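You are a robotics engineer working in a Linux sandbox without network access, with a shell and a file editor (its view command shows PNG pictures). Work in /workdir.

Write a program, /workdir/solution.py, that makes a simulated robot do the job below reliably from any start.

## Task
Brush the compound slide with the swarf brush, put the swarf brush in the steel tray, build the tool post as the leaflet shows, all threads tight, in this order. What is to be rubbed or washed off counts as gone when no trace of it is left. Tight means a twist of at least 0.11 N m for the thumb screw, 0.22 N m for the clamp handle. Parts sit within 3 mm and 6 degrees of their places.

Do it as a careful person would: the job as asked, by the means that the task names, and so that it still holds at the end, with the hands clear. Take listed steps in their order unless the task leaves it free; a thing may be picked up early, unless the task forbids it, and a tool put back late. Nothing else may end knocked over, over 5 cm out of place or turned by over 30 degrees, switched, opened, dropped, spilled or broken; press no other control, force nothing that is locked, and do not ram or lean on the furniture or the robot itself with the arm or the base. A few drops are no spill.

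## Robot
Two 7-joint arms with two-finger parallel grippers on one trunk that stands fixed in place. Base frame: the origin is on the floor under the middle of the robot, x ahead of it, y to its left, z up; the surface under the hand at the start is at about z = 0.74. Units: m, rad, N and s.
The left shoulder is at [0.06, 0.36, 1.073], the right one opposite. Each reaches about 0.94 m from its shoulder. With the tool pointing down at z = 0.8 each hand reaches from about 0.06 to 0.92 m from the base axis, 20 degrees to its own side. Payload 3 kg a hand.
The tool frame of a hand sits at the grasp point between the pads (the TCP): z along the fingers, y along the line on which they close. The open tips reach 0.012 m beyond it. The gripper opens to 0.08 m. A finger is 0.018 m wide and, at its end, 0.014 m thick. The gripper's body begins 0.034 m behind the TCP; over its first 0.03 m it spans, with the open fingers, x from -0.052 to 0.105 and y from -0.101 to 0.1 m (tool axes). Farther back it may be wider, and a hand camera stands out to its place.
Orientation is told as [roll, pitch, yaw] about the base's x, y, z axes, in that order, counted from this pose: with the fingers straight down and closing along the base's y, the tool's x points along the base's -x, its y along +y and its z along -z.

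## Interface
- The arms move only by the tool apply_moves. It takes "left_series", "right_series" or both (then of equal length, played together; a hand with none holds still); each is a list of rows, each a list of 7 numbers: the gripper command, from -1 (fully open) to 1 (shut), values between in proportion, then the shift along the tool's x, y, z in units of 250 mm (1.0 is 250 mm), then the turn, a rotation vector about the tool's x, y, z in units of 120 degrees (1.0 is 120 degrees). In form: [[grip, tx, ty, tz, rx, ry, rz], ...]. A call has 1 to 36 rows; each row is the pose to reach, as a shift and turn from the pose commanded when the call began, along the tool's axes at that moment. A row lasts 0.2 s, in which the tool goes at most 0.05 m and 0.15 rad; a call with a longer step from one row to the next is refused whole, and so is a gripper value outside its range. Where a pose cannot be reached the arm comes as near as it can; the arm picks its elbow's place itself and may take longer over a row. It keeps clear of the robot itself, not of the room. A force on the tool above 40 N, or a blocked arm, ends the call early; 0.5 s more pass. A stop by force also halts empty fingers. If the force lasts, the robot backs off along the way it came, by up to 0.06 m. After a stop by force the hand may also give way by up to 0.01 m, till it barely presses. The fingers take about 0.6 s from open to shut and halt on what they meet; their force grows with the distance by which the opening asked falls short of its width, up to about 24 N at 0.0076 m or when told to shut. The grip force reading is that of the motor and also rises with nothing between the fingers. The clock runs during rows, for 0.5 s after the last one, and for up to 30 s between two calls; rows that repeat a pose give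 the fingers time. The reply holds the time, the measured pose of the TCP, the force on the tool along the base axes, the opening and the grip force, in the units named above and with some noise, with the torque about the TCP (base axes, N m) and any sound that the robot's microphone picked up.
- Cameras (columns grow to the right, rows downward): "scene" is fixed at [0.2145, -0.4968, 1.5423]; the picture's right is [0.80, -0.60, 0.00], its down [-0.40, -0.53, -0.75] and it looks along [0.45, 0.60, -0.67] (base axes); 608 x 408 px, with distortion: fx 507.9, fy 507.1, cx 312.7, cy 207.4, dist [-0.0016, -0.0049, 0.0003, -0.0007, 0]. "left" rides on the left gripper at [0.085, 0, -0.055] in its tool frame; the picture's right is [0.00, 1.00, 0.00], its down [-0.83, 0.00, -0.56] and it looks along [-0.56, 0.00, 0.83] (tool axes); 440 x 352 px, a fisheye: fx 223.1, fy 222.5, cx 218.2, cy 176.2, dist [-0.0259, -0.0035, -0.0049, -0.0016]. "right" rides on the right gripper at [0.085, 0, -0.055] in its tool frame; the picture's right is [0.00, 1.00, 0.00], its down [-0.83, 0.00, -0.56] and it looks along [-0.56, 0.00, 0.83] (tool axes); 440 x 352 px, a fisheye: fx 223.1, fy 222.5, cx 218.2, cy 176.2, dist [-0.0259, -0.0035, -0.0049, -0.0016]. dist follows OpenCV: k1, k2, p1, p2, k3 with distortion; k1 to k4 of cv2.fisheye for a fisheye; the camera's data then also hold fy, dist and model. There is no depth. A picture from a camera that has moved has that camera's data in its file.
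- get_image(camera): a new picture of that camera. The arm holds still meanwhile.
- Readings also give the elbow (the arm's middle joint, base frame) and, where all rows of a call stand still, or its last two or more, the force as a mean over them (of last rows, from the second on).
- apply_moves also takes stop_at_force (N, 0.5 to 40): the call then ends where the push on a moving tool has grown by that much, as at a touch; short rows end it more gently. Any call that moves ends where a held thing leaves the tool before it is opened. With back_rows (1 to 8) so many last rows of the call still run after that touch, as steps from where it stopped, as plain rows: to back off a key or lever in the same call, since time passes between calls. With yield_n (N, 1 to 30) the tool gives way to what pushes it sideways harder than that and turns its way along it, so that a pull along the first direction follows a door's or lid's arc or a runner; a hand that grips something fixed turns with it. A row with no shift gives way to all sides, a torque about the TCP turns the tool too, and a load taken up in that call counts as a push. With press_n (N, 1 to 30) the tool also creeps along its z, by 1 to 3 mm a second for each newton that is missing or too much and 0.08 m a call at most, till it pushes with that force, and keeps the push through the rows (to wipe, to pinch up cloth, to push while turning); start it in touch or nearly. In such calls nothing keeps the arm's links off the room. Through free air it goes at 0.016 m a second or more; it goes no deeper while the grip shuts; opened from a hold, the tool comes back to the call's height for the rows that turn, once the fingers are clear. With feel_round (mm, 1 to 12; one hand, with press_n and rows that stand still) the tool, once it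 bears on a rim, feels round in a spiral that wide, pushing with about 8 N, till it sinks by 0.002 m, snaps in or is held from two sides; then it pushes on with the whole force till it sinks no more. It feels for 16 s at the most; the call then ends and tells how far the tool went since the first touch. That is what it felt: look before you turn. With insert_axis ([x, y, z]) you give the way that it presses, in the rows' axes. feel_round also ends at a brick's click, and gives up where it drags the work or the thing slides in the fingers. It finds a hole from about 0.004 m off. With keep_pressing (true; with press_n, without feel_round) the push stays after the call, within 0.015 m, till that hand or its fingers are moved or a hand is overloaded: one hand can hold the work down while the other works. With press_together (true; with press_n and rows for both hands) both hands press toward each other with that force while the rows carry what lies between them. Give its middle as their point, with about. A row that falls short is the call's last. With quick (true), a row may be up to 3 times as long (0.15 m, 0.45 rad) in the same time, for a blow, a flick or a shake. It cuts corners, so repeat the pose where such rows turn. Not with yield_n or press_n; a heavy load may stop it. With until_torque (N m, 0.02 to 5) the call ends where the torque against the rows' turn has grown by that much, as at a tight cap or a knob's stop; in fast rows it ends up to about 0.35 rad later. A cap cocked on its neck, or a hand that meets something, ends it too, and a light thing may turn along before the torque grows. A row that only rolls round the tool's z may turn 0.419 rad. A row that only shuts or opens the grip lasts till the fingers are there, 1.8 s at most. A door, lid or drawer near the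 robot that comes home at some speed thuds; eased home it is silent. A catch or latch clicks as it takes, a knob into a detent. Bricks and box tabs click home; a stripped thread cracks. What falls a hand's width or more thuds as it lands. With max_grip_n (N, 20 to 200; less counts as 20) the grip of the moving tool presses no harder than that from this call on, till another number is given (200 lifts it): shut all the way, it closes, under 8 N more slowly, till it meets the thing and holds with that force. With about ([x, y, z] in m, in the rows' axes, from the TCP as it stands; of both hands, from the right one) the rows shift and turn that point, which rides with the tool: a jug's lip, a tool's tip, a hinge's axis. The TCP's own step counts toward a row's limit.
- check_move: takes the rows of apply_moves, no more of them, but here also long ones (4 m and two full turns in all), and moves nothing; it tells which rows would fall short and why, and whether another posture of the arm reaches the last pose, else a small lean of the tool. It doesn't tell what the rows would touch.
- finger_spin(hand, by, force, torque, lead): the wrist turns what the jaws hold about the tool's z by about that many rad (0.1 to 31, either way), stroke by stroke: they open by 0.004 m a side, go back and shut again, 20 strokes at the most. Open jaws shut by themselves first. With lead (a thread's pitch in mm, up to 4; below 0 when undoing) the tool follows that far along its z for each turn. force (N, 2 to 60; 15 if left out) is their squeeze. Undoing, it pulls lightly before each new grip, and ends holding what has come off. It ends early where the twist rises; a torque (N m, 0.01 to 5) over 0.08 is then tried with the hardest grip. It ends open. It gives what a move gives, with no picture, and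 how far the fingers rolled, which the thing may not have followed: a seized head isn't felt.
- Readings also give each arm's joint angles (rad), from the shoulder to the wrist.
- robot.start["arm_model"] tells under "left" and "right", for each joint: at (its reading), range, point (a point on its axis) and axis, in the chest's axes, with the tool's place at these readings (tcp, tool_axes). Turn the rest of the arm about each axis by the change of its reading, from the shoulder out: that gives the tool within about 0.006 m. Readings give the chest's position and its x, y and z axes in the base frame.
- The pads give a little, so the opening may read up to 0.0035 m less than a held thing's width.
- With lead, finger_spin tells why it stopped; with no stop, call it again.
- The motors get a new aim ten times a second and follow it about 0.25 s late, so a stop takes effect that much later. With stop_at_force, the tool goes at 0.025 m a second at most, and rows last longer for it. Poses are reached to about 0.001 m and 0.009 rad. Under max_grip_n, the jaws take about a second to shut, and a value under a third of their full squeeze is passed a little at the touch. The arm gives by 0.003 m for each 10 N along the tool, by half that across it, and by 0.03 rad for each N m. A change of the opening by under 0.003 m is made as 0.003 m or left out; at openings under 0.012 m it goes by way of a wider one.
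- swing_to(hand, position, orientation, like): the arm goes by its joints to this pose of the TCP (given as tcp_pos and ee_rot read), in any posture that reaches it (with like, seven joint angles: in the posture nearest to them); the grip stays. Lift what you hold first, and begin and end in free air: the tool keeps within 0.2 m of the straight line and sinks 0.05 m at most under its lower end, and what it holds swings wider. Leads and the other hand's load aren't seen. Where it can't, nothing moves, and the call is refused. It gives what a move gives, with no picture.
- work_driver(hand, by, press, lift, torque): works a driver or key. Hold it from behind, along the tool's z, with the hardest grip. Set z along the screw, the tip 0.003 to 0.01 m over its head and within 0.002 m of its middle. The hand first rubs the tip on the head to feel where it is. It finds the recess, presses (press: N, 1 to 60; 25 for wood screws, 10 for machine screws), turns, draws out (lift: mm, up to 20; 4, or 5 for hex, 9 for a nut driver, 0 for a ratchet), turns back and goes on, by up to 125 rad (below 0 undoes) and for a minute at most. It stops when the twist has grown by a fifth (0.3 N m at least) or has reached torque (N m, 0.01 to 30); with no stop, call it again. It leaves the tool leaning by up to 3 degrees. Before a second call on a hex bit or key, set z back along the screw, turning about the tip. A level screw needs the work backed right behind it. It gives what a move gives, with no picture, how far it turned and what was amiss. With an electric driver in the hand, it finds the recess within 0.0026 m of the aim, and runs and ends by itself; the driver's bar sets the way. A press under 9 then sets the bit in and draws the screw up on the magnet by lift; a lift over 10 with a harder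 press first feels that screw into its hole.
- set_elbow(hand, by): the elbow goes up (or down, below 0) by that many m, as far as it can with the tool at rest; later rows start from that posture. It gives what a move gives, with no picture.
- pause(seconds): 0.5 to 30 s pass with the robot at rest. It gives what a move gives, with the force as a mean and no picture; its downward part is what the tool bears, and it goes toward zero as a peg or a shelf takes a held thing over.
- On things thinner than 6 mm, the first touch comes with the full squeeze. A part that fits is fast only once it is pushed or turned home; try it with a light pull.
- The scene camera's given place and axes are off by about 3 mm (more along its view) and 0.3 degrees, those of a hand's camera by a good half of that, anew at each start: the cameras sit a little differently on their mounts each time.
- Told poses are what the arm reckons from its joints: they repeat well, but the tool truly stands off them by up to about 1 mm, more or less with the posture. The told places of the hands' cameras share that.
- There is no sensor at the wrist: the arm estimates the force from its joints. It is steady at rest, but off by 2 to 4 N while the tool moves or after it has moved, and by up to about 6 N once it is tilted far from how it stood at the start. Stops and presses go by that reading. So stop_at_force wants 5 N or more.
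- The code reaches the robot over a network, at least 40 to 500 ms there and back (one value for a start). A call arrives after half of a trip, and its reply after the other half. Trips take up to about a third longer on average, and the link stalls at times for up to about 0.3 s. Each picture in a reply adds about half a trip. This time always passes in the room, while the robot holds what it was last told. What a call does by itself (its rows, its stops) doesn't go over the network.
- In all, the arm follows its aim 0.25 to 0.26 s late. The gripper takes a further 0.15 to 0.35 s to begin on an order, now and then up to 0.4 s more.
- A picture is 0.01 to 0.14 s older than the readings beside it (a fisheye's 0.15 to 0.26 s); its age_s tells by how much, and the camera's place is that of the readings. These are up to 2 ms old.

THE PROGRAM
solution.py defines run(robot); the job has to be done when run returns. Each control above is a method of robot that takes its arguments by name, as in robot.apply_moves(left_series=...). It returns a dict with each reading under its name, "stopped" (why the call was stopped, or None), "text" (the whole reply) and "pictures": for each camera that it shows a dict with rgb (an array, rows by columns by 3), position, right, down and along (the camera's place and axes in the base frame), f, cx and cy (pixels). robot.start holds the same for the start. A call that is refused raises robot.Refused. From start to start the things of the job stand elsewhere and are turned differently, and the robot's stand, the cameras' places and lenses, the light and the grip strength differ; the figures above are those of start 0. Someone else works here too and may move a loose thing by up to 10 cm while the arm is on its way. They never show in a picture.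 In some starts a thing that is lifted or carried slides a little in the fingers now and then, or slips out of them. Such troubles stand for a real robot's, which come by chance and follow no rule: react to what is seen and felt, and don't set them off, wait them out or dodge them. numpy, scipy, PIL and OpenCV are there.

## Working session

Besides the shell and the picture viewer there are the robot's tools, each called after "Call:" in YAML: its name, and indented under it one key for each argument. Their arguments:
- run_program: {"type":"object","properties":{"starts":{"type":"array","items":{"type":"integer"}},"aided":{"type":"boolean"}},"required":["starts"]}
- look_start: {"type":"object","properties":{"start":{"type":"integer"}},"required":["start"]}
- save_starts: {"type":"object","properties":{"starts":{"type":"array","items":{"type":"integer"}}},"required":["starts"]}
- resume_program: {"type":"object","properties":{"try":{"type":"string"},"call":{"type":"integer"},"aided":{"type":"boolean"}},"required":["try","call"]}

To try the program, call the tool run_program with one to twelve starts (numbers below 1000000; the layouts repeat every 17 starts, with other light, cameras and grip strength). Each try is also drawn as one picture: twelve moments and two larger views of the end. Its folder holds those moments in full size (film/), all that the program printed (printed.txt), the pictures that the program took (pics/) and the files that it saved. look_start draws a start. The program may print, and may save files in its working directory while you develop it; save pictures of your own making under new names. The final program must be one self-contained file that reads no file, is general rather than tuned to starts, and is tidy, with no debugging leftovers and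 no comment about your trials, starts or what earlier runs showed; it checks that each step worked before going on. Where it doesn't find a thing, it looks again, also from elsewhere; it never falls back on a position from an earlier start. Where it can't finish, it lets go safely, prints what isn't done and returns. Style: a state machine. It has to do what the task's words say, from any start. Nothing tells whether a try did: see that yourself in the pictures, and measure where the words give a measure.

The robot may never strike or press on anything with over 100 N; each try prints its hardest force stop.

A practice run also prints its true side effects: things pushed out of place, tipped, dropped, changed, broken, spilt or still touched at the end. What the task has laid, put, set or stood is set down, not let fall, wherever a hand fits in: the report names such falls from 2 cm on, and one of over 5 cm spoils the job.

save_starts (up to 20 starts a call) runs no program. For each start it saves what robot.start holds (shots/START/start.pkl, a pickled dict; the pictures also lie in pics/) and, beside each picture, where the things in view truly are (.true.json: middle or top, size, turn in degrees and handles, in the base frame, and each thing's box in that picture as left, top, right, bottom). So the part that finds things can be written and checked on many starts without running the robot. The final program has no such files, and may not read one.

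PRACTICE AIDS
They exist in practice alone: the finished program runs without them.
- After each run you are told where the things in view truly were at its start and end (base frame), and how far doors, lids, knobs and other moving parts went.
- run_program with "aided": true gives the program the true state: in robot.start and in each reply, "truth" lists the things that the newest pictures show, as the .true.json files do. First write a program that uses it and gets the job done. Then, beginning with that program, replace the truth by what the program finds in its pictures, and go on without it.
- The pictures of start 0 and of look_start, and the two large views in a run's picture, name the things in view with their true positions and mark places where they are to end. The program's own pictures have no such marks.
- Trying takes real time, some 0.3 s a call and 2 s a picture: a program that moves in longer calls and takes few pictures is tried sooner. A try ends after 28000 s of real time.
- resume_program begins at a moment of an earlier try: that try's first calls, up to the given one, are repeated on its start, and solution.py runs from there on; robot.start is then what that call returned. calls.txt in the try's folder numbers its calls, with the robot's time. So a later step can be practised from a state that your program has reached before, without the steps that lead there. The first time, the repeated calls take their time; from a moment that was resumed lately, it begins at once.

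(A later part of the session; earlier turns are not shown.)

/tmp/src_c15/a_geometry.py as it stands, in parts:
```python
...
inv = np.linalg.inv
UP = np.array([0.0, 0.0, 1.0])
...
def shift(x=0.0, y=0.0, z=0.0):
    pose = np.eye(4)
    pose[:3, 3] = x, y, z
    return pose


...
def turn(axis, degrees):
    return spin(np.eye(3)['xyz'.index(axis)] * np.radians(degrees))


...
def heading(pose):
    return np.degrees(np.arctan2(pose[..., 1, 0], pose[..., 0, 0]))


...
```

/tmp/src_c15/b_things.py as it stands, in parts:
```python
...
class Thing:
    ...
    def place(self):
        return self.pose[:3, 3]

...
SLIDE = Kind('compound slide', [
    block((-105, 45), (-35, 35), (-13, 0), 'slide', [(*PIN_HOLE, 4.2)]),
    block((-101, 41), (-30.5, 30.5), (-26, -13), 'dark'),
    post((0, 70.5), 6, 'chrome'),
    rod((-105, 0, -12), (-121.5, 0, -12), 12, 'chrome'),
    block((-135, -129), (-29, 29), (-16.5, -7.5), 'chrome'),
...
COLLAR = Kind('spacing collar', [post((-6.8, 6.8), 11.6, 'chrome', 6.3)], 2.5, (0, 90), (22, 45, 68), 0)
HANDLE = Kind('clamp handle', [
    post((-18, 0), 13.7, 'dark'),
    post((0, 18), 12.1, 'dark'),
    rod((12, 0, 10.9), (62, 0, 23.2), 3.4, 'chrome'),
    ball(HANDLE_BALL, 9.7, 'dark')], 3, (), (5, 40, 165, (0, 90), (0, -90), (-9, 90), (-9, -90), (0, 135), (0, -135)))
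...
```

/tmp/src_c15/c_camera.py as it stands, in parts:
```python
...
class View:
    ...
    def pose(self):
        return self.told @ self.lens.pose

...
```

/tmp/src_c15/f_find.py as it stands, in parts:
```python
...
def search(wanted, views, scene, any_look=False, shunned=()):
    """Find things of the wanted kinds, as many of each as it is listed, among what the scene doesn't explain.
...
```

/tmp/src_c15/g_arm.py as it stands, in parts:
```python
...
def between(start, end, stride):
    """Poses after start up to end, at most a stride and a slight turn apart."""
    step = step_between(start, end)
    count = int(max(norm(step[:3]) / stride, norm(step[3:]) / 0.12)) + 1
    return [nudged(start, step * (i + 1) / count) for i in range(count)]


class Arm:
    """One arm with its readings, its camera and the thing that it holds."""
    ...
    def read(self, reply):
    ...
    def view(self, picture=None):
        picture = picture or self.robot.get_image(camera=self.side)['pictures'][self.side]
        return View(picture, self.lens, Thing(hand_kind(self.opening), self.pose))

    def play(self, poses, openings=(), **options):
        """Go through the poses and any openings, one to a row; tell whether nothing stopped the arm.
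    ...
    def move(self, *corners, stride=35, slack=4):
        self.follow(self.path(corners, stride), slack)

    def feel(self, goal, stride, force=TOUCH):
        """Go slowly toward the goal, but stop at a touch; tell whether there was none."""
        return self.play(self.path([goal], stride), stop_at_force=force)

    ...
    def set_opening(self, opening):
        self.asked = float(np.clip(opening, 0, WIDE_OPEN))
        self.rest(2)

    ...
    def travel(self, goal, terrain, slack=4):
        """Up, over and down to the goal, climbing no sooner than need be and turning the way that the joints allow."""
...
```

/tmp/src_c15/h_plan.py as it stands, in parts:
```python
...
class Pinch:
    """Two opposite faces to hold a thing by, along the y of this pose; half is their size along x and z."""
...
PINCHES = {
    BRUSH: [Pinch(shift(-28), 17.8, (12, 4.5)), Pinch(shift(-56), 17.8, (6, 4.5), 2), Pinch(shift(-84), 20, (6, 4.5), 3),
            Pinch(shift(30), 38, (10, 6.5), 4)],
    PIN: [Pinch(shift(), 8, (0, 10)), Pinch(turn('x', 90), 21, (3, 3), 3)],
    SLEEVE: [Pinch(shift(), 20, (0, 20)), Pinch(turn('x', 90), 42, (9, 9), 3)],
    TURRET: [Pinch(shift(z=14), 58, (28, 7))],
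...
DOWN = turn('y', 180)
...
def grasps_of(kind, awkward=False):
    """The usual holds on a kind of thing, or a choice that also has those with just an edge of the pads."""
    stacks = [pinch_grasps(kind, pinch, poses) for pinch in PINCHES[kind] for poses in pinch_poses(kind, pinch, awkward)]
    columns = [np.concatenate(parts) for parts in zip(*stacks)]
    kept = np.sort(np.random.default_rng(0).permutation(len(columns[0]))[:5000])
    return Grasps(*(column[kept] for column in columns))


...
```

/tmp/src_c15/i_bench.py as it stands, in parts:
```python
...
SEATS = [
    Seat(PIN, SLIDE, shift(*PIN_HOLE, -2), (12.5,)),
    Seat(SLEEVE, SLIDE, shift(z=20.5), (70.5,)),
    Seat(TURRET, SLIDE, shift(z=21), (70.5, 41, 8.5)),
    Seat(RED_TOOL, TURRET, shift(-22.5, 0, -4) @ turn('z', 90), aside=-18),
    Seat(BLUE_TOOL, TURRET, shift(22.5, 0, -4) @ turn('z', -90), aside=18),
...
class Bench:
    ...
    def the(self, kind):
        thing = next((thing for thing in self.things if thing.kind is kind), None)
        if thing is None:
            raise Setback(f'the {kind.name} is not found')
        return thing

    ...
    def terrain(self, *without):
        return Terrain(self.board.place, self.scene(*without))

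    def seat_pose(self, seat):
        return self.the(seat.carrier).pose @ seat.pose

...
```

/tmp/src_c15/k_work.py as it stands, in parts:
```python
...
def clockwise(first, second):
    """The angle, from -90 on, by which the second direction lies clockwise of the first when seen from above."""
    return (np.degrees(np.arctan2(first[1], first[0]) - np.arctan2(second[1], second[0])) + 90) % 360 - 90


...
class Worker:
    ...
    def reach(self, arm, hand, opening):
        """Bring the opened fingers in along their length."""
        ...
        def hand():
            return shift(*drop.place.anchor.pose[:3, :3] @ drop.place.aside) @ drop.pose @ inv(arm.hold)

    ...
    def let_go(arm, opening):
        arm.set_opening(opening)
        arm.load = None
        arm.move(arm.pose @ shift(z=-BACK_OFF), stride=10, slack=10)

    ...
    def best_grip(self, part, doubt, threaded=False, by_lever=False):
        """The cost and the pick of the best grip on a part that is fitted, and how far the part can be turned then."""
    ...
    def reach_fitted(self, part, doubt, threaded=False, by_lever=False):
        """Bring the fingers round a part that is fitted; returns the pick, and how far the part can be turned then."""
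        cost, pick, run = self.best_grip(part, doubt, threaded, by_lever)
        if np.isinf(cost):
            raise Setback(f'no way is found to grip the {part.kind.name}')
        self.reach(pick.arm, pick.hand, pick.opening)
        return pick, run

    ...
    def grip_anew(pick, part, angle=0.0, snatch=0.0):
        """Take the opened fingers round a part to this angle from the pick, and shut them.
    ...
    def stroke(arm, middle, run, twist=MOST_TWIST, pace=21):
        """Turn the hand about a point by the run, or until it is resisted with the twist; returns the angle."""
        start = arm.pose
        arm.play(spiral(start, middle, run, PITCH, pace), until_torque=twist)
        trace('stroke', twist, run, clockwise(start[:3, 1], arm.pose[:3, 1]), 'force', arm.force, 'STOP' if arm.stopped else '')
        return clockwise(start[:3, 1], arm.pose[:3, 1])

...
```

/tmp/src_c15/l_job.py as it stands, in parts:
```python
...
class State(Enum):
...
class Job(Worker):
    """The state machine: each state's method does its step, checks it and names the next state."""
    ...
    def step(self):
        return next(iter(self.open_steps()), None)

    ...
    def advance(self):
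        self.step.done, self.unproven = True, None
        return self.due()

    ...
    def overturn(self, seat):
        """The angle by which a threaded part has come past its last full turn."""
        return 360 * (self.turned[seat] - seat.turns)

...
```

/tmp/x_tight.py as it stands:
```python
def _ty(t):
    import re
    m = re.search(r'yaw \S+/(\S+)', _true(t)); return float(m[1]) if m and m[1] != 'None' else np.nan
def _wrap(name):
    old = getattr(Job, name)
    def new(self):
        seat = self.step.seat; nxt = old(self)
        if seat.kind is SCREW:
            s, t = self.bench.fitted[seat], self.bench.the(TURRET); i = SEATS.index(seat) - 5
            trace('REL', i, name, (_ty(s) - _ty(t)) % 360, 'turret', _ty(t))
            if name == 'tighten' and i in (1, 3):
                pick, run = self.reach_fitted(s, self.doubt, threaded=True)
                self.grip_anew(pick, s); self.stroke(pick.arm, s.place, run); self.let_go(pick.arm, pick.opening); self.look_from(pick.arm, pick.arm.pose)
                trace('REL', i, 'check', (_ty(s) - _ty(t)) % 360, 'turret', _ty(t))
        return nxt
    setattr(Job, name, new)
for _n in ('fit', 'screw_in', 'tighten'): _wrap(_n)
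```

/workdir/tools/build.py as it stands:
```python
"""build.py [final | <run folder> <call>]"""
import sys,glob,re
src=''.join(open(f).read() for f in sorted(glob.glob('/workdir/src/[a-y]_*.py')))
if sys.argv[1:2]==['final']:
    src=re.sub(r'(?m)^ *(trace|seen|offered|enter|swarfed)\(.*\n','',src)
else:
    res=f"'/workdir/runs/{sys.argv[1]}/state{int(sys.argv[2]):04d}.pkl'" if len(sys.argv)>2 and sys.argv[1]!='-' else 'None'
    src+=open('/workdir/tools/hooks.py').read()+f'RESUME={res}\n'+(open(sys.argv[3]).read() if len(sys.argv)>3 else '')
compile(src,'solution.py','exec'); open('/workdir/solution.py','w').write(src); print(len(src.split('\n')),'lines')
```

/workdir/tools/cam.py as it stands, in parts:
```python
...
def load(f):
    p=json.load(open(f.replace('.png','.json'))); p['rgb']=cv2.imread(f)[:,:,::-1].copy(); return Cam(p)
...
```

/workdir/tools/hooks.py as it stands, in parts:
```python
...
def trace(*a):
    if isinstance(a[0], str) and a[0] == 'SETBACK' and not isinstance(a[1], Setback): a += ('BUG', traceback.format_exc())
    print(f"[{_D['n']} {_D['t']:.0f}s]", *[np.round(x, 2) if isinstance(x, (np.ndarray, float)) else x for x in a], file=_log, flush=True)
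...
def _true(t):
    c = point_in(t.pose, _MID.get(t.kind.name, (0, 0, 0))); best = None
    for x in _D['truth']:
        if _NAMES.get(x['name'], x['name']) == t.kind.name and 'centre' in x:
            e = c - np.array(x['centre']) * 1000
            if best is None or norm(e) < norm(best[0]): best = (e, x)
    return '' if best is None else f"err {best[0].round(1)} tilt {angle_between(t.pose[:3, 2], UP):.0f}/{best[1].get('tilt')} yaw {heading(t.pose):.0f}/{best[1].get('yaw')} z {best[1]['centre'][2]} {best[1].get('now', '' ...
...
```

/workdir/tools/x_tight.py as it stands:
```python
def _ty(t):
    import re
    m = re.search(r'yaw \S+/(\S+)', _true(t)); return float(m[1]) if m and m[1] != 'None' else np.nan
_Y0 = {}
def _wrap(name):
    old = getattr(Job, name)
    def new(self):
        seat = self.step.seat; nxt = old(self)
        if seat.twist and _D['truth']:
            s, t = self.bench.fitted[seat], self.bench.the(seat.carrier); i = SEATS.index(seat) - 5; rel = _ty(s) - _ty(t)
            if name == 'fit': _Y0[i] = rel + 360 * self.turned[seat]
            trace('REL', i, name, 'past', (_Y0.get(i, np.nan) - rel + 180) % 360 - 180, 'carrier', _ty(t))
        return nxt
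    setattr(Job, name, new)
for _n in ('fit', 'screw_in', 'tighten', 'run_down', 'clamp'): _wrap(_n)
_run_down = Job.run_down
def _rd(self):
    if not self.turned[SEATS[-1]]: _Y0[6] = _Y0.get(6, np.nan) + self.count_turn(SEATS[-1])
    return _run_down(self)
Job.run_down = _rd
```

Call:
resume_program:
  try: "046_start34"
  call: 320
  aided: true

```text
start 34: the program ran to its end; ended at 848 s after 16 calls; force stops 0; side effects: post handle is still touched; picture: runs/051_start34/film.png
truly, at the start (base frame, m): swarf brush middle [0.66, 0.3, 0.768], turned -90.0 degrees; compound slide middle [0.77, 0.074, 0.803], turned -90.0 degrees; post tray top [0.745, 0.437, 0.759], turned -90.0 degrees; index pin middle [0.626, -0.073, 0.765], turned -56.0 degrees; centre sleeve middle [0.771, -0.24, 0.776], turned 130.0 degrees; tool turret middle [0.853, 0.29, 0.776], turned -174.0 degrees; blue turning tool middle [0.783, 0.347, 0.768], turned -90.0 degrees; red turning tool middle [0.782, -0.085, 0.768], turned 90.0 degrees; thrust washer middle [0.66, -0.143, 0.764], turned -90.0 degrees; spacing collar middle [0.66, -0.232, 0.762], turned -120.0 degrees; thumb screw middle [0.871, -0.027, 0.762], turned -71.0 degrees; thumb screw middle [0.599, -0.172, 0.756], turned 123.0 degrees; thumb screw middle [0.628, 0.019, 0.762], turned 149.0 degrees; thumb screw middle [0.749, 0.269, 0.762], turned 117.0 degrees; clamp handle middle [0.8, -0.16, 0.781], turned 0.0 degrees; green brush bristles middle [0.66, 0.199, 0.769], turned to 0.6 degrees (shut 0.0, open 50.0)
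truly, at the end (base frame, m): swarf brush middle [0.66, 0.3, 0.768], turned -90.0 degrees; compound slide middle [0.77, 0.074, 0.803], turned -90.0 degrees; post tray top [0.745, 0.437, 0.759], turned -90.0 degrees; tool turret middle [0.77, 0.135, 0.802], turned 180.0 degrees; blue turning tool middle [0.783, 0.347, 0.768], turned -90.0 degrees; red turning tool middle [0.782, -0.085, 0.768], turned 90.0 degrees; thrust washer middle [0.77, 0.134, 0.825], turned -62.0 degrees; spacing collar middle [0.771, 0.134, 0.834], turned -87.0 degrees; thumb screw middle [0.871, -0.027, 0.762], turned -71.0 degrees; thumb screw middle [0.659, 0.136, 0.776], turned -159.0 degrees; thumb screw middle [0.628, 0.018, 0.762], turned 148.0 degrees; thumb screw middle [0.749, 0.269, 0.762], turned 117.0 degrees; clamp handle middle [0.789, 0.161, 0.868], turned 55.0 degrees; tool post board middle [0.745, 0.115, 0.755], turned -90.0 degrees; green brush bristles middle [0.66, 0.199, 0.769], turned to 0.6 degrees (shut 0.0, open 50.0); leaflet middle [1.011, 0.062, 0.873], turned -87.0 degrees
truly, parts that move: green brush bristles turns from 0 (shut) to 50 (open) degrees: 0.6 at the start, 0.6 to 0.6 on the way, 0.6 at the end
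```

```bash
cd /workdir; cat runs/051_start34/log.txt | cut -c1-220
```

```text
[320 0s] plan stroke left 1.36 tilt 11.98 run 180 opening 41.1 [ 0.   0.  -0.5] 145.0
[324 833s] reached  [-0.07  0.4   0.04]
[325 833s] REL reached past -40.7 slide -90.0 torque [-0.18 -0.03  0.02] force [0.  0.  0.1] open 40.6 16s collar -87.0 washer -61.0 turret 180.0
[326 836s] grip clamp handle 27.6 [ 1.9 -0.5  0.6]
[327 839s] stroke 0.8 41 40.91 force [-0.1  2.7  0.8] 
[328 839s] REL hand 0.3 past 0.3 slide -90.0 torque [-0.02  0.13  0.06] force [-0.1  2.7  0.8] open 27.6 42s collar -87.0 washer -61.0 turret 180.0
[329 841s] stroke 0.8 10 9.91 force [0.4 0.3 0.6] 
[330 841s] REL hand 10.2 past 8.3 slide -90.0 torque [-0.01  0.04  0.11] force [0.4 0.3 0.6] open 27.6 52s collar -87.0 washer -61.0 turret 180.0
[331 843s] stroke 0.8 10 9.17 force [ 0.4 -1.2  1. ] 
[332 843s] REL hand 19.4 past 14.3 slide -90.0 torque [0.1  0.01 0.37] force [ 0.4 -1.2  1. ] open 27.6 61s collar -87.0 washer -61.0 turret 180.0
[333 845s] stroke 0.8 10 9.4 force [-0.6  0.   1. ] 
[334 845s] REL hand 28.8 past 19.3 slide -90.0 torque [-0.01 -0.09  0.5 ] force [-0.6  0.   1. ] open 28.0 71s collar -87.0 washer -61.0 turret 180.0
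[335 848s] stroke 0.8 10 9.45 force [-1.6 -0.5  1.2] 
[336 848s] REL hand 38.2 past 19.3 slide -90.0 torque [-0.14 -0.14  0.03] force [-1.6 -0.5  1.2] open 27.6 81s collar -87.0 washer -62.0 turret 180.0
[336 848s] END real 81s
```

```bash
cd /workdir; ls shots | tr '\n' ' '; python3 - <<'E'
import pickle,glob
for f in sorted(glob.glob('/workdir/shots/*/start.pkl')):
    s=pickle.load(open(f,'rb')); print(f.split('/')[-2], s['left_tcp_pos'], round(s['left_tcp_pos'][0]*1e4)%2, end=' | ')
E
cat src/i*
```

```text
0 1 10 11 12 13 14 15 16 2 3 4 5 59 6 60 63 7 74 8 9 0 [0.5836, 0.2826, 1.1617] 0 | 1 [0.483, 0.2844, 1.1611] 0 | 10 [0.4944, 0.3257, 1.2149] 0 | 11 [0.6259, 0.3072, 1.177] 1 | 12 [0.5519, 0.2987, 1.1968] 1 | 13 [0.5575, 0.4028, 1.191] 1 | 14 [0.465, 0.3775, 1.1478] 0 | 15 [0.5789, 0.3456, 1.1479] 1 | 16 [0.5014, 0.2587, 1.1765] 0 | 2 [0.4475, 0.253, 1.1888] 1 | 3 [0.5204, 0.1901, 1.1244] 0 | 4 [0.5557, 0.4249, 1.1667] 1 | 5 [0.4755, 0.2464, 1.1743] 1 | 59 [0.4919, 0.3744, 1.2189] 1 | 6 [0.5528, 0.3274, 1.176] 0 | 60 [0.5951, 0.2083, 1.2158] 1 | 63 [0.5657, 0.2662, 1.1298] 1 | 7 [0.4658, 0.3144, 1.1148] 0 | 74 [0.5044, 0.3155, 1.1966] 0 | 8 [0.4116, 0.3139, 1.1145] 0 | 9 [0.6262, 0.2342, 1.1664] 0 | 

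# ---------------------------------------------------------------- what is known of the bench

TIERS = ([TRAY, SLIDE, BRUSH, RED_TOOL, BLUE_TOOL], [TURRET], [HANDLE], [SLEEVE, WASHER, COLLAR, PIN] + [SCREW] * 4)
SWARF = np.array([-63.0, 0, 0])
BRUSH_TIP, BRUSH_SLOPE, BRUSH_DIP, DIPS = (98, 0, -6), 30, 13, (0, 0, 3, 6, 9, 9)
STROKES = [(lane, way) for lane, way in zip((0, 0, -9, -9, 9, 9, 0, 0), (25, -25) * 4)]


@dataclass(eq=False)
class Seat:
    """Where a part belongs, in the frame of the thing that carries it, and how it gets there.

    A threaded part stops short of its seat, and takes about so many turns to reach the twist (N m) that it needs.
    """
    kind: Kind
    carrier: Kind
    pose: np.ndarray
    catches: tuple = ()
    aside: float = 0.0
    short: float = 0.0
    turns: float = 0.0
    twist: float = 0.0


SEATS = [
    Seat(PIN, SLIDE, shift(*PIN_HOLE, -2), (12.5,)),
    Seat(SLEEVE, SLIDE, shift(z=20.5), (70.5,)),
    Seat(TURRET, SLIDE, shift(z=21), (70.5, 41, 8.5)),
    Seat(RED_TOOL, TURRET, shift(-22.5, 0, -4) @ turn('z', 90), aside=-18),
    Seat(BLUE_TOOL, TURRET, shift(22.5, 0, -4) @ turn('z', -90), aside=18),
    *(Seat(SCREW, TURRET, shift(*at, 37.7), (14,), short=5, turns=4, twist=0.11) for at in SCREW_HOLES),
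    Seat(WASHER, SLIDE, shift(z=44), (25.5,), short=3),
    Seat(COLLAR, SLIDE, shift(z=53), (24.5,)),
    Seat(HANDLE, SLIDE, shift(z=78), (3.6,), short=7.4, turns=4, twist=0.22),
]


class Bench:
    """The board, the leaflet and the loose things.

    Fitted holds the parts that sit in their seats, and mirages what was not there on a closer look.
    """

    def __init__(self, board, leaflet):
        self.board, self.leaflet = board, leaflet
        self.things, self.fitted, self.mirages = [], {}, []

    def the(self, kind):
        thing = next((thing for thing in self.things if thing.kind is kind), None)
        if thing is None:
            raise Setback(f'the {kind.name} is not found')
        return thing

    def spare(self, kind):
        return [thing for thing in self.things if thing.kind is kind and thing not in self.fitted.values()]

    def scene(self, *without):
        fixed = [self.board, Thing(TABLE, self.board.pose), self.leaflet]
        return fixed + [thing for thing in self.things if thing not in without]

    def terrain(self, *without):
        return Terrain(self.board.place, self.scene(*without))

    def seat_pose(self, seat):
        return self.the(seat.carrier).pose @ seat.pose

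    def in_tray(self, brush):
        points = apply(inv(self.the(TRAY).pose) @ brush.pose, BRUSH.skin[0])
        return np.all(np.abs(points) < (136, 37, 26))

    def group(self, carrier):
        """A thing with all the parts that are fitted to it."""
        parts = [part for seat, part in self.fitted.items() if seat.carrier is carrier.kind]
        return [carrier] + [thing for part in parts for thing in self.group(part)]

    def whole(self, carrier):
        """A thing and the parts that are fitted to it, as one."""
        group = self.group(carrier)
        if len(group) == 1:
            return Thing(carrier.kind, carrier.pose)
        shapes = [shape.moved(inv(carrier.pose)) for thing in group for shape in thing.shapes()]
        return Thing(Kind(carrier.kind.name, shapes, 4), carrier.pose)

    def move(self, carrier, pose):
        change = pose @ inv(carrier.pose)
        for thing in self.group(carrier):
            thing.pose = change @ thing.pose

    def goal(self, seat):
        """The place for a part to be let down to, which for a threaded one is where the thread begins."""
        turns = SPINS if seat.twist else symmetries(seat.kind)
        poses = shift(z=seat.short) @ seat.pose @ turns
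        return Place(self.the(seat.carrier), poses, seat.catches, aside=(seat.aside, 0, 0),
                     keyed=seat.kind is TURRET, threaded=seat.kind is HANDLE)

    def sweep(self, terrain):
        """The place of the brush in the middle of the swarf, in each heading that keeps its strokes off all else."""
        slide, corners = self.the(SLIDE), tuple((x, y, -DIPS[-1]) for x, y in STROKES[2:6])
        poses = shift(*SWARF - BRUSH_DIP * UP) @ SPINS @ turn('y', BRUSH_SLOPE) @ inv(shift(*BRUSH_TIP))
        points = np.concatenate([apply(slide.pose @ shift(*corner) @ poses, BRUSH.skin[0]) for corner in corners], 1)
        clear = room_for(points + DIPS[-1] * UP, terrain, [7], [-BRUSH_DIP - 2]) > 0
        return Place(slide, poses[clear & (np.abs(poses[:, 0, 0]) < 0.3)], reaches=corners, then=self.tray_place())

    def tray_place(self):
        return Place(self.the(TRAY), shift(z=11) @ SPINS[::12])

    def stands(self, thing):
        """The free holes, pegs and bars for a thing."""
        others = [other.place for other in self.things if other is not thing]
        catches = {SCREW: (15,), PIN: (7.5,), WASHER: (), BRUSH: ()}.get(thing.kind, (8,))
        return [Place(self.board, stand @ (SPINS if thing.kind is HANDLE else symmetries(thing.kind)), catches)
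                for stand in STANDS.get(thing.kind, [])
                if all(norm(point_in(self.board.pose, stand[:3, 3]) - other) > 24 for other in others)]

    def bare_spots(self, terrain):
        """The barest spot on either half of the board, in the board's frame."""
        spots = np.dstack([*np.mgrid[-140:141:4.0, -360:361:4.0], np.zeros((71, 181))])
        bare = np.abs(terrain.height(apply(self.board.pose, spots), 2) - self.board.place[2]) < 1
        room = 4 * ndimage.distance_transform_edt(np.pad(bare, 1))[1:-1, 1:-1]
        merit = np.minimum(room, 55) - 0.15 * np.maximum(spots[..., 0], 0) - 0.03 * np.abs(spots[..., 1])
        return [spots[half][merit[half].argmax()] for half in (spots[..., 1] > 0, spots[..., 1] < 0)]

    def clearings(self, kind, terrain):
        """Places for a thing to rest on the bare spots."""
        places = []
        steady = {SCREW: SCREW.rests[1:2], HANDLE: LYING}.get(kind, kind.rests)
        for spot, rest in itertools.product(self.bare_spots(terrain), steady):
            rolls = SPINS[:1] if rest in (0, *LYING) else SPINS[::12]
            poses = np.concatenate(SPINS[:, None] @ tilted(rest) @ rolls)
            lowest = apply(poses[0], kind.creases[:, 0])[:, 2].min()
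            poses = shift(*spot - lowest * UP) @ poses
            poses = poses[room_for(apply(self.board.pose @ poses, kind.skin[0]), terrain, [7], [-1.5]) > 0]
            if len(poses):
                places.append(Place(self.board, poses, bare=True))
        return places

    def stops(self, thing, terrain):
        return self.stands(thing) + self.clearings(thing.kind, terrain)
```

```bash
cd /workdir; python3 - <<'E'
s=open('tools/x_tight.py').read()
s+='''
_read = Arm.read
def _read2(self, reply):
    _read(self, reply); self.torque = np.array(reply[f'{self.side}_wrist_torque'])
Arm.read = _read2
_all_steps = all_steps
def all_steps():
    keep = [SEATS[i] for i in (0, 1, 2, 5, 11)]
    return [s for s in _all_steps() if s.seat in keep and s.state is not State.ALIGN]
Job.leaning = lambda self: []
_fit = Job.fit
def _fit2(self):
    new = PINCHES[HANDLE]; old = round(self.robot.start['left_tcp_pos'][0] * 1e4) % 2 == 0
    if old and self.step.seat.kind is HANDLE:
        trace('REL OLD PINCH')
        PINCHES[HANDLE] = [Pinch(shift(z=9) @ turn('z', angle), 28, (0, 7), abs(angle) / 150) for angle in (0, 35, -35)]; grasps_of.cache_clear()
    try: return _fit(self)
    finally:
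        if PINCHES[HANDLE] is not new: PINCHES[HANDLE] = new; grasps_of.cache_clear()
Job.fit = _fit2
def _gauge(self):
    seat = SEATS[-1]; handle = self.bench.fitted[seat]; slide = self.bench.the(SLIDE)
    def rel(arm, tag):
        arm.view(); r = _ty(handle) - _ty(slide)
        trace('REL', tag, 'past', (_Y0[6] - r + 180) % 360 - 180, 'torque', arm.torque, 'force', arm.force, 'open', arm.opening)
    _, pick, run = self.best_grip(handle, self.doubt, True); arm = pick.arm
    pick.hand = handle.pose @ shift(z=-6) @ turn('z', heading(inv(pick.hold)) + 180) @ DOWN
    self.reach(arm, pick.hand, pick.opening)
    self.grip_anew(pick, handle); o = self.overturn(seat)
    for a in (-o - 10, *[10] * 10):
        self.stroke(arm, handle.place, a, 0.8, pace=5); rel(arm, f'hand {clockwise(pick.hand[:3, 1], arm.pose[:3, 1]) + o:.1f}')
        if arm.stopped: break
    self.let_go(arm, pick.opening)
    return self.advance()
Job.clamp = _gauge
'''
open('tools/x_bare.py','w').write(s)
E
python3 tools/build.py - 0 tools/x_bare.py
```

```text
2746 lines
```

Call:
run_program:
  starts: [0,5,10,59]
  aided: true

```text
start 0: the program ran to its end; ended at 1286 s after 530 calls; force stops 0; side effects: post screw on the floor; picture: runs/052_start0/film.png
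truly, at the start (base frame, m): swarf brush middle [0.66, 0.3, 0.768], turned -90.0 degrees; compound slide middle [0.77, 0.074, 0.803], turned -90.0 degrees; post tray top [0.745, 0.437, 0.759], turned -90.0 degrees; index pin middle [0.626, -0.073, 0.765], turned -56.0 degrees; centre sleeve middle [0.771, -0.24, 0.776], turned 130.0 degrees; tool turret middle [0.853, 0.29, 0.776], turned -174.0 degrees; blue turning tool middle [0.783, 0.347, 0.768], turned -90.0 degrees; red turning tool middle [0.782, -0.085, 0.768], turned 90.0 degrees; thrust washer middle [0.66, -0.143, 0.764], turned -90.0 degrees; spacing collar middle [0.66, -0.232, 0.762], turned -120.0 degrees; thumb screw middle [0.871, -0.027, 0.762], turned -71.0 degrees; thumb screw middle [0.599, -0.172, 0.756], turned 123.0 degrees; thumb screw middle [0.628, 0.019, 0.762], turned 149.0 degrees; thumb screw middle [0.749, 0.269, 0.762], turned 117.0 degrees; clamp handle middle [0.8, -0.16, 0.781], turned 0.0 degrees; green brush bristles middle [0.66, 0.199, 0.769], turned to 0.6 degrees (shut 0.0, open 50.0)
truly, at the end (base frame, m): swarf brush middle [0.66, 0.3, 0.768], turned -90.0 degrees; compound slide middle [0.77, 0.074, 0.803], turned -90.0 degrees; post tray top [0.745, 0.437, 0.759], turned -90.0 degrees; centre sleeve middle [0.771, 0.135, 0.802], turned -104.0 degrees; tool turret middle [0.771, 0.136, 0.802], turned 174.0 degrees; blue turning tool middle [0.783, 0.347, 0.768], turned -90.0 degrees; red turning tool middle [0.782, -0.085, 0.768], turned 90.0 degrees; thrust washer middle [0.66, -0.143, 0.764], turned -90.0 degrees; spacing collar middle [0.66, -0.232, 0.762], turned -120.0 degrees; thumb screw middle [0.871, -0.027, 0.762], turned -71.0 degrees; thumb screw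 middle [0.628, 0.019, 0.762], turned 149.0 degrees; thumb screw middle [0.751, 0.16, 0.825], turned 117.0 degrees; clamp handle middle [0.785, 0.164, 0.868], turned 63.0 degrees; steel tray middle [0.745, 0.437, 0.764], turned -90.0 degrees
truly, parts that move: green brush bristles turns from 0 (shut) to 50 (open) degrees: 0.6 at the start, 0.6 to 0.6 on the way, 0.6 at the end
clamp: the fingers do not get round the thing
clamp: the fingers do not get round the thing
clamp: the fingers do not get round the thing
clamp: the fingers do not get round the thing
The job is done.

start 5: the program ran to its end; ended at 1453 s after 624 calls; force stops 0; side effects: none; picture: runs/052_start5/film.png
truly, at the start (base frame, m): swarf brush middle [0.66, 0.3, 0.768], turned -90.0 degrees; compound slide middle [0.77, 0.074, 0.803], turned -90.0 degrees; post tray top [0.745, 0.437, 0.759], turned -90.0 degrees; centre sleeve middle [0.874, 0.077, 0.776], turned -131.0 degrees; tool turret middle [0.851, 0.245, 0.776], turned -26.0 degrees; blue turning tool middle [0.783, 0.347, 0.768], turned -90.0 degrees; red turning tool middle [0.782, -0.085, 0.768], turned 90.0 degrees; thrust washer middle [0.66, -0.143, 0.764], turned -90.0 degrees; spacing collar middle [0.708, 0.011, 0.762], turned 6.0 degrees; thumb screw middle [0.597, 0.018, 0.755], turned 175.0 degrees; thumb screw middle [0.589, -0.182, 0.747], turned -146.0 degrees; thumb screw middle [0.717, -0.114, 0.762], turned -142.0 degrees; thumb screw middle [0.857, -0.303, 0.747], turned 58.0 degrees; clamp handle middle [0.8, -0.16, 0.781], turned 0.0 degrees; green brush bristles middle [0.66, 0.199, 0.769], turned to 0.6 degrees (shut 0.0, open 50.0)
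truly, at the end (base frame, m): swarf brush middle [0.66, 0.3, 0.768], turned -90.0 degrees; compound slide middle [0.77, 0.074, 0.803], turned -90.0 degrees; post tray top [0.745, 0.437, 0.759], turned -90.0 degrees; centre sleeve middle [0.77, 0.134, 0.802], turned -140.0 degrees; tool turret middle [0.77, 0.134, 0.802], turned -2.0 degrees; blue turning tool middle [0.783, 0.347, 0.768], turned -90.0 degrees; red turning tool middle [0.782, -0.085, 0.768], turned 90.0 degrees; thrust washer middle [0.66, -0.143, 0.764], turned -90.0 degrees; spacing collar middle [0.708, 0.011, 0.762], turned 6.0 degrees; thumb screw middle [0.596, 0.018, 0.755], turned 172.0 degrees; thumb screw middle [0.748, 0.157, 0.825], turned 110.0 degrees; thumb screw middle [0.717, -0.114, 0.762], turned -142.0 degrees; thumb screw middle [0.857, -0.303, 0.747], turned 58.0 degrees; clamp handle middle [0.765, 0.167, 0.868], turned 100.0 degrees; steel tray middle [0.745, 0.437, 0.764], turned -90.0 degrees
truly, parts that move: green brush bristles turns from 0 (shut) to 50 (open) degrees: 0.6 at the start, 0.6 to 0.6 on the way, 0.6 at the end
clamp: the fingers do not get round the thing
clamp: the fingers do not get round the thing
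clamp: the fingers do not get round the thing
clamp: the fingers do not get round the thing
clamp: the fingers do not get round the thing
clamp: the fingers do not get round the thing
clamp: the fingers do not get round the thing
clamp: the fingers do not get round the thing
Not done: pull tight the clamp handle

start 10: the program ran to its end; ended at 997 s after 413 calls; force stops 0; side effects: none; picture: runs/052_start10/film.png
truly, at the start (base frame, m): swarf brush middle [0.66, 0.301, 0.768], turned -90.0 degrees; compound slide middle [0.77, 0.074, 0.803], turned -90.0 degrees; post tray top [0.745, 0.437, 0.759], turned -90.0 degrees; index pin middle [0.62, 0.201, 0.765], turned -140.0 degrees; centre sleeve middle [0.792, -0.241, 0.776], turned 86.0 degrees; tool turret middle [0.845, 0.282, 0.776], turned 5.0 degrees; blue turning tool middle [0.783, 0.347, 0.768], turned -90.0 degrees; red turning tool middle [0.782, -0.085, 0.768], turned 90.0 degrees; thrust washer middle [0.66, -0.143, 0.764], turned -90.0 degrees; spacing collar middle [0.62, -0.037, 0.762], turned 103.0 degrees; thumb screw middle [0.836, 0.004, 0.762], turned -8.0 degrees; thumb screw middle [0.749, -0.053, 0.762], turned 149.0 degrees; thumb screw middle [0.727, 0.275, 0.762], turned 95.0 degrees; thumb screw middle [0.717, -0.143, 0.762], turned 131.0 degrees; clamp handle middle [0.8, -0.16, 0.781], turned 0.0 degrees
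truly, at the end (base frame, m): swarf brush middle [0.66, 0.301, 0.768], turned -90.0 degrees; compound slide middle [0.77, 0.075, 0.803], turned -90.0 degrees; post tray top [0.745, 0.437, 0.759], turned -90.0 degrees; centre sleeve middle [0.77, 0.136, 0.802], turned 121.0 degrees; tool turret middle [0.771, 0.136, 0.802], turned -7.0 degrees; blue turning tool middle [0.783, 0.347, 0.768], turned -90.0 degrees; red turning tool middle [0.782, -0.085, 0.768], turned 90.0 degrees; thrust washer middle [0.66, -0.143, 0.764], turned -90.0 degrees; spacing collar middle [0.62, -0.037, 0.762], turned 103.0 degrees; thumb screw middle [0.836, 0.005, 0.762], turned 40.0 degrees; thumb screw middle [0.751, 0.161, 0.825], turned 171.0 degrees; thumb screw middle [0.733, 0.276, 0.762], turned 21.0 degrees; thumb screw middle [0.711, -0.147, 0.762], turned -155.0 degrees; clamp handle middle [0.767, 0.168, 0.868], turned 95.0 degrees; steel tray middle [0.745, 0.437, 0.764], turned -90.0 degrees
truly, parts that move: green brush bristles turns from 0 (shut) to 50 (open) degrees: 0.6 at the start, 0.6 to 0.6 on the way, 0.6 at the end
fit: the right arm was held up: stopped in row 6 (right hand): the held thing left the tool; the commanded pose is now the measured one
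The job is done.

start 59: the program ran to its end; ended at 1594 s after 672 calls; force stops 0; side effects: none; picture: runs/052_start59/film.png
truly, at the start (base frame, m): swarf brush middle [0.66, 0.3, 0.768], turned -90.0 degrees; compound slide middle [0.77, 0.074, 0.803], turned -90.0 degrees; post tray top [0.745, 0.437, 0.759], turned -90.0 degrees; index pin middle [0.748, -0.122, 0.765], turned -149.0 degrees; centre sleeve middle [0.58, -0.197, 0.75], turned -90.0 degrees; tool turret middle [0.813, 0.269, 0.776], turned 171.0 degrees; blue turning tool middle [0.783, 0.347, 0.768], turned -90.0 degrees; red turning tool middle [0.782, -0.085, 0.768], turned 90.0 degrees; thrust washer middle [0.66, -0.143, 0.764], turned -90.0 degrees; spacing collar middle [0.624, 0.025, 0.762], turned -83.0 degrees; thumb screw middle [0.868, -0.081, 0.762], turned 24.0 degrees; thumb screw middle [0.597, 0.363, 0.756], turned 163.0 degrees; thumb screw middle [0.577, 0.253, 0.747], turned 57.0 degrees; thumb screw middle [0.829, 0.007, 0.762], turned 42.0 degrees; clamp handle middle [0.8, -0.16, 0.781], turned 0.0 degrees
truly, at the end (base frame, m): swarf brush middle [0.66, 0.3, 0.768], turned -90.0 degrees; compound slide middle [0.77, 0.074, 0.803], turned -90.0 degrees; post tray top [0.745, 0.437, 0.759], turned -90.0 degrees; centre sleeve middle [0.77, 0.134, 0.802], turned 55.0 degrees; tool turret middle [0.77, 0.134, 0.802], turned 178.0 degrees; blue turning tool middle [0.783, 0.347, 0.768], turned -90.0 degrees; red turning tool middle [0.782, -0.084, 0.768], turned 87.0 degrees; thrust washer middle [0.66, -0.143, 0.764], turned -90.0 degrees; spacing collar middle [0.624, 0.025, 0.762], turned -83.0 degrees; thumb screw middle [0.748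, 0.157, 0.825], turned 122.0 degrees; thumb screw middle [0.597, 0.362, 0.756], turned 176.0 degrees; thumb screw middle [0.577, 0.253, 0.747], turned 57.0 degrees; thumb screw middle [0.829, 0.007, 0.762], turned 42.0 degrees; clamp handle middle [0.765, 0.167, 0.868], turned 99.0 degrees; steel tray middle [0.745, 0.437, 0.764], turned -90.0 degrees
truly, parts that move: green brush bristles turns from 0 (shut) to 50 (open) degrees: 0.6 at the start, 0.6 to 0.6 on the way, 0.6 at the end
fit: the fingers do not get round the thing
clamp: the fingers do not get round the thing
clamp: the fingers do not get round the thing
clamp: the fingers do not get round the thing
clamp: the fingers do not get round the thing
clamp: the fingers do not get round the thing
clamp: the fingers do not get round the thing
clamp: the fingers do not get round the thing
clamp: the fingers do not get round the thing
Not done: pull tight the clamp handle
```

```bash
cd /workdir; for s in 0 10 5 59; do echo == $s; grep -E 'REL|SETBACK' runs/052_start$s/log.txt | cut -c1-150; done
```

```text
== 0
[156 381s] REL 0 fit past 0.0 carrier 179.0
[208 510s] REL 0 screw_in past 0.0 carrier 176.0
[225 556s] REL 0 tighten past 0.0 carrier 176.0
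[225 556s] REL OLD PINCH
[251 615s] REL 6 fit past 0.0 carrier -90.0
[348 857s] REL 6 run_down past -41.69 carrier -90.0
[352 872s] SETBACK the fingers do not get round the thing
[390 966s] SETBACK the fingers do not get round the thing
[432 1069s] SETBACK the fingers do not get round the thing
[472 1163s] SETBACK the fingers do not get round the thing
[515 1261s] REL hand -10.6 past -10.69 torque [0.33 0.12 0.42] force [-1.5 -2.3  0. ] open 28.1
[517 1263s] REL hand -1.8 past -4.69 torque [0.03 0.15 0.64] force [-2.5 -2.1  0.7] open 28.1
[519 1265s] REL hand 7.0 past -4.69 torque [0.   0.41 0.68] force [-4.8 -4.3  1.6] open 27.6
[521 1267s] REL hand 16.0 past -4.69 torque [-0.23  0.4   0.7 ] force [-4.9 -2.4  0.9] open 27.6
[523 1268s] REL hand 25.4 past -4.69 torque [-0.16  0.36  0.67] force [-8.7 -1.2  2.1] open 27.4
[525 1271s] REL hand 36.0 past -4.69 torque [0.03 0.16 0.17] force [-9.4 -1.8 -0.3] open 0.0
== 10
[158 379s] REL 0 fit past 0.0 carrier 0.0
[212 511s] REL 0 screw_in past 0.0 carrier -3.0
[229 558s] REL 0 tighten past 0.0 carrier -3.0
[229 558s] REL OLD PINCH
[245 595s] SETBACK the right arm was held up: stopped in row 6 (right hand): the held thing left the tool; the commanded pose is now the measured one
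[281 666s] REL OLD PINCH
[306 735s] REL 6 fit past 0.0 carrier -90.0
[403 969s] REL 6 run_down past -40.42 carrier -90.0
[410 988s] REL hand -18.0 past -20.42 torque [0.01 0.11 0.31] force [-2.1 -2.5 -0.6] open 27.6
== 5
[143 342s] REL 0 fit past 0.0 carrier 1.0
[195 464s] REL 0 screw_in past 0.0 carrier -2.0
[212 510s] REL 0 tighten past 0.0 carrier -2.0
[236 566s] REL 6 fit past 0.0 carrier -90.0
[333 793s] REL 6 run_down past -39.89 carrier -90.0
[337 807s] SETBACK the fingers do not get round the thing
[375 893s] SETBACK the fingers do not get round the thing
[417 987s] SETBACK the fingers do not get round the thing
[457 1077s] SETBACK the fingers do not get round the thing
[499 1170s] SETBACK the fingers do not get round the thing
[539 1260s] SETBACK the fingers do not get round the thing
[581 1354s] SETBACK the fingers do not get round the thing
[621 1444s] SETBACK the fingers do not get round the thing
== 59
[115 299s] SETBACK the fingers do not get round the thing
[195 467s] REL 0 fit past 0.0 carrier -180.0
[243 630s] REL 0 screw_in past 0.0 carrier 178.0
[260 676s] REL 0 tighten past 0.0 carrier 178.0
[284 730s] REL 6 fit past 0.0 carrier -90.0
[381 951s] REL 6 run_down past -39.5 carrier -90.0
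[385 964s] SETBACK the fingers do not get round the thing
[427 1055s] SETBACK the fingers do not get round the thing
[467 1142s] SETBACK the fingers do not get round the thing
[507 1230s] SETBACK the fingers do not get round the thing
[547 1318s] SETBACK the fingers do not get round the thing
[589 1410s] SETBACK the fingers do not get round the thing
[627 1494s] SETBACK the fingers do not get round the thing
[669 1586s] SETBACK the fingers do not get round the thing
```

```bash
cd /workdir; cat > tools/x_e3.py <<'E'
def _ty(t):
    import re
    m = re.search(r'yaw \S+/(\S+)', _true(t)); return float(m[1]) if m and m[1] != 'None' else np.nan
_read = Arm.read
def _read2(self, reply):
    _read(self, reply); self.torque = np.array(reply[f'{self.side}_wrist_torque'])
Arm.read = _read2
def experiment(self):
    seat = SEATS[-1]; handle = self.bench.fitted[seat]; slide = self.bench.the(SLIDE); arm = self.arms[0]; mid = handle.place.copy(); mid[2] = self.bench.seat_pose(seat)[2, 3]
    Z = {}
    def rel(tag):
        arm.view(); r = _ty(handle) - _ty(slide); Z.setdefault('y', r - 40.7)
        h = [x for x in _D['truth'] if x['name'] == 'clamp handle'][0]
        trace('REL', tag, 'past', (Z['y'] - r + 180) % 360 - 180, 'yaw', _ty(handle), h['foot_top_z'], 'torque', arm.torque, 'force', arm.force, 'open', arm.opening, f'{time.time() - _D["t0"]:.0f}s', 'collar', _ty(self.bench.the(COLLAR)))
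        return r
    pick, run = self.reach_fitted(handle, self.doubt, True); rel('reached')
    self.grip_anew(pick, handle); self.stroke(arm, mid, 25); rel('at 90'); self.let_go(arm, 41)
    c = 1440 - 15.7
    # hand heading 90 .. -90 (clockwise), lever along it
    def hand(head, z, c): return shift(*mid + UP * (z + 7 * max(1 - c / 1440, 0))) @ turn('z', head) @ DOWN
    arm.travel(hand(90, 40, c), self.bench.terrain(), 10)
    def roll(a, b, za, zb, pace=21):
        n = int(abs(a - b) // pace) + 1
        return [shift(*mid + UP * z) @ turn('z', h) @ DOWN for h, z in zip(np.linspace(a, b, n + 1)[1:], np.linspace(za, zb, n + 1)[1:])]
    H = [90]
    def zc(c): return 7 * max(1 - c / 1440, 0)
    def regrip(head, z, c):
        z += zc(c); up = hand(H[0], 38, c); over = hand(head, 38, c); down = shift(*mid + UP * z) @ turn('z', head) @ DOWN
        arm.set_opening(41)
        arm.play([up] * 3 + roll(H[0], head, 38 + zc(c), 38 + zc(c)) + [over] * 2 + between(over, down, 14) + [down] * 3); arm.set_opening(0); H[0] = head
    def swing(angle, z, c, pace=21):
        arm.play(roll(H[0], H[0] - angle, z + zc(c), z + zc(c + angle), pace), until_torque=0.9); H[0] -= angle
        return c + angle
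    for zgrip in ZG:
        while c > 0:
            regrip(-90, 0.5, c); c = swing(-180, 0.5, c)
        rel('unscrewed'); c = 0
        arm.feel(shift(z=2.5) @ arm.pose, 0.7); rel('lifted')
        arm.feel(shift(z=-5) @ arm.pose, 0.7); Z['y'] = rel('sank')
        if zgrip != 0.5:
            arm.set_opening(31); arm.move(shift(z=zgrip - 0.5) @ arm.pose); arm.set_opening(0); Z['y'] = rel('regripped')
        c = swing(180, zgrip, c); rel('first')
        while c < 1260:
            regrip(90, 0.5, c); c = swing(180, 0.5, c)
        regrip(90, 0.5, c); c = swing(170, 0.5, c); rel('near')
        regrip(100, -3, c)
        for _ in range(6):
            c = swing(10, -3, c, 5); rel(f'hand {c - 1440}')
        past = (Z['y'] - rel('end') + 180) % 360 - 180
        regrip(90 - past, 0.5, c); c = swing(-past, 0.5, 1440 + past); rel('back'); c = 1440 + 1
ZG = (0.5,)
E
python3 tools/build.py 046_start34 320 tools/x_e3.py
```

```text
2742 lines
```

Call:
resume_program:
  try: "046_start34"
  call: 320
  aided: true

```text
start 34: the program ran to its end; ended at 1086 s after 132 calls; force stops 0; side effects: post handle is still touched; picture: runs/053_start34/film.png
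truly, at the start (base frame, m): swarf brush middle [0.66, 0.3, 0.768], turned -90.0 degrees; compound slide middle [0.77, 0.074, 0.803], turned -90.0 degrees; post tray top [0.745, 0.437, 0.759], turned -90.0 degrees; index pin middle [0.626, -0.073, 0.765], turned -56.0 degrees; centre sleeve middle [0.771, -0.24, 0.776], turned 130.0 degrees; tool turret middle [0.853, 0.29, 0.776], turned -174.0 degrees; blue turning tool middle [0.783, 0.347, 0.768], turned -90.0 degrees; red turning tool middle [0.782, -0.085, 0.768], turned 90.0 degrees; thrust washer middle [0.66, -0.143, 0.764], turned -90.0 degrees; spacing collar middle [0.66, -0.232, 0.762], turned -120.0 degrees; thumb screw middle [0.871, -0.027, 0.762], turned -71.0 degrees; thumb screw middle [0.599, -0.172, 0.756], turned 123.0 degrees; thumb screw middle [0.628, 0.019, 0.762], turned 149.0 degrees; thumb screw middle [0.749, 0.269, 0.762], turned 117.0 degrees; clamp handle middle [0.8, -0.16, 0.781], turned 0.0 degrees; green brush bristles middle [0.66, 0.199, 0.769], turned to 0.6 degrees (shut 0.0, open 50.0)
truly, at the end (base frame, m): swarf brush middle [0.66, 0.3, 0.768], turned -90.0 degrees; compound slide middle [0.769, 0.074, 0.803], turned -90.0 degrees; post tray top [0.745, 0.437, 0.759], turned -90.0 degrees; index pin middle [0.788, 0.115, 0.779], turned -57.0 degrees; tool turret middle [0.769, 0.135, 0.802], turned 180.0 degrees; blue turning tool middle [0.783, 0.347, 0.768], turned -90.0 degrees; red turning tool middle [0.782, -0.085, 0.768], turned 90.0 degrees; thrust washer middle [0.769, 0.134, 0.825], turned -62.0 degrees; spacing collar middle [0.769, 0.134, 0.834], turned -88.0 degrees; thumb screw middle [0.871, -0.027, 0.762], turned -71.0 degrees; thumb screw middle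 [0.659, 0.136, 0.776], turned -159.0 degrees; thumb screw middle [0.628, 0.018, 0.762], turned 148.0 degrees; thumb screw middle [0.749, 0.269, 0.762], turned 117.0 degrees; clamp handle middle [0.776, 0.167, 0.868], turned 80.0 degrees; tool post board middle [0.745, 0.115, 0.755], turned -90.0 degrees; green brush bristles middle [0.66, 0.199, 0.769], turned to 0.6 degrees (shut 0.0, open 50.0)
truly, parts that move: green brush bristles turns from 0 (shut) to 50 (open) degrees: 0.6 at the start, 0.6 to 0.6 on the way, 0.6 at the end
```

```bash
cd /workdir; cat runs/053_start34/log.txt | cut -c1-220
```

```text
[320 0s] plan stroke left 1.36 tilt 11.98 run 180 opening 41.1 [ 0.   0.  -0.5] 145.0
[324 833s] reached  [-0.24  0.4  -0.3 ]
[325 833s] REL reached past -40.7 yaw 115.0 [0.841, 0.895] torque [-0.23  0.11  0.12] force [0.7 0.5 0.8] open 40.6 15s collar -87.0
[326 836s] grip clamp handle 27.6 [ 3.2 -0.3  0.7]
[327 837s] stroke 0.6 25 25.2 force [0.6 0.1 1.3] 
[328 837s] REL at 90 past -15.7 yaw 90.0 [0.841, 0.895] torque [-0.04 -0.01  0.03] force [0.6 0.1 1.3] open 27.6 29s collar -87.0
[380 950s] REL unscrewed past -5.7 yaw 80.0 [0.848, 0.902] torque [-0.21  0.09 -0.1 ] force [2.3 1.1 0.4] open 27.6 272s collar -87.0
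[382 952s] REL lifted past -5.7 yaw 80.0 [0.849, 0.903] torque [-0.24 -0.05 -0.1 ] force [ 5.5  0.  -0.7] open 27.6 283s collar -87.0
[384 956s] REL sank past -5.7 yaw 80.0 [0.848, 0.902] torque [-0.2   0.06 -0.09] force [1.5 0.6 0.8] open 27.6 296s collar -87.0
[387 960s] REL first past -180.0 yaw -100.0 [0.847, 0.901] torque [-0.05 -0.04  0.02] force [ 3.4 -0.4 -0.3] open 27.6 315s collar -87.0
[430 1052s] REL near past -10.0 yaw 90.0 [0.841, 0.895] torque [-0.09  0.11  0.07] force [3.7 0.8 0.7] open 27.6 506s collar -87.0
[436 1064s] REL hand 0 past 0.0 yaw 80.0 [0.841, 0.895] torque [-0.27 -0.05  0.04] force [ 0.1  0.2 -0.7] open 27.6 532s collar -87.0
[438 1066s] REL hand 10 past 10.0 yaw 70.0 [0.841, 0.895] torque [-0.26 -0.1   0.03] force [ 0.6  0.2 -2.2] open 27.6 542s collar -87.0
[440 1068s] REL hand 20 past 20.0 yaw 60.0 [0.841, 0.895] torque [-0.18 -0.1   0.02] force [-0.4  0.  -3.6] open 27.6 552s collar -87.0
[442 1071s] REL hand 30 past 30.0 yaw 50.0 [0.841, 0.895] torque [-0.22  0.    0.1 ] force [ 0.3  0.  -3.5] open 27.6 562s collar -88.0
[444 1073s] REL hand 40 past 40.0 yaw 40.0 [0.841, 0.895] torque [-0.29 -0.01  0.06] force [ 0.7  1.  -3.5] open 27.6 571s collar -88.0
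[446 1075s] REL hand 50 past 49.0 yaw 31.0 [0.841, 0.895] torque [-0.27 -0.02  0.12] force [ 0.9  0.2 -3.4] open 27.6 580s collar -88.0
[447 1075s] REL end past 49.0 yaw 31.0 [0.841, 0.895] torque [-0.27 -0.02  0.12] force [ 0.9  0.2 -3.4] open 27.6 582s collar -88.0
[452 1085s] REL back past 0.0 yaw 80.0 [0.841, 0.895] torque [-0.2   0.01  0.02] force [ 0.9 -1.9  2.2] open 27.3 604s collar -88.0
[452 1085s] END real 604s
```

```bash
cd /workdir; python3 - <<'E'
s=open('tools/x_e3.py').read()
s=s.replace("h['foot_top_z'],","h['foot_top_z'], h['centre'][2] * 1000,")
s=s[:s.index("    for zgrip in ZG:")]+'''    regrip(-90, 0.5, c); c = swing(-55, 0.5, c)
    for _ in range(6):
        c = swing(-10, 0.5, c); rel(f'probe {c}')
    c = swing(-65, 0.5, c)
    while c > 0:
        regrip(-90, 0.5, c); c = swing(-180, 0.5, c)
    rel('unscrewed'); c = 0
    arm.feel(shift(z=2.5) @ arm.pose, 0.7); rel('lifted')
    arm.feel(shift(z=-5) @ arm.pose, 0.7); Z['y'] = rel('sank')
    c = swing(180, 0.5, c); rel('first')
    while c < 1260:
        regrip(90, 0.5, c); c = swing(180, 0.5, c)
    regrip(90, 0.5, c); c = swing(50, 0.5, c)
    for _ in range(12):
        c = swing(10, 0.5, c); rel(f'probe {c}')
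    regrip(100, -3, c)
    for _ in range(16):
        c = swing(10, -3, c, 5); rel(f'hand {c - 1440}')
        if arm.stopped: break
'''
open('tools/x_e4.py','w').write(s)
E
python3 tools/build.py 046_start34 320 tools/x_e4.py
```

```text
2743 lines
```

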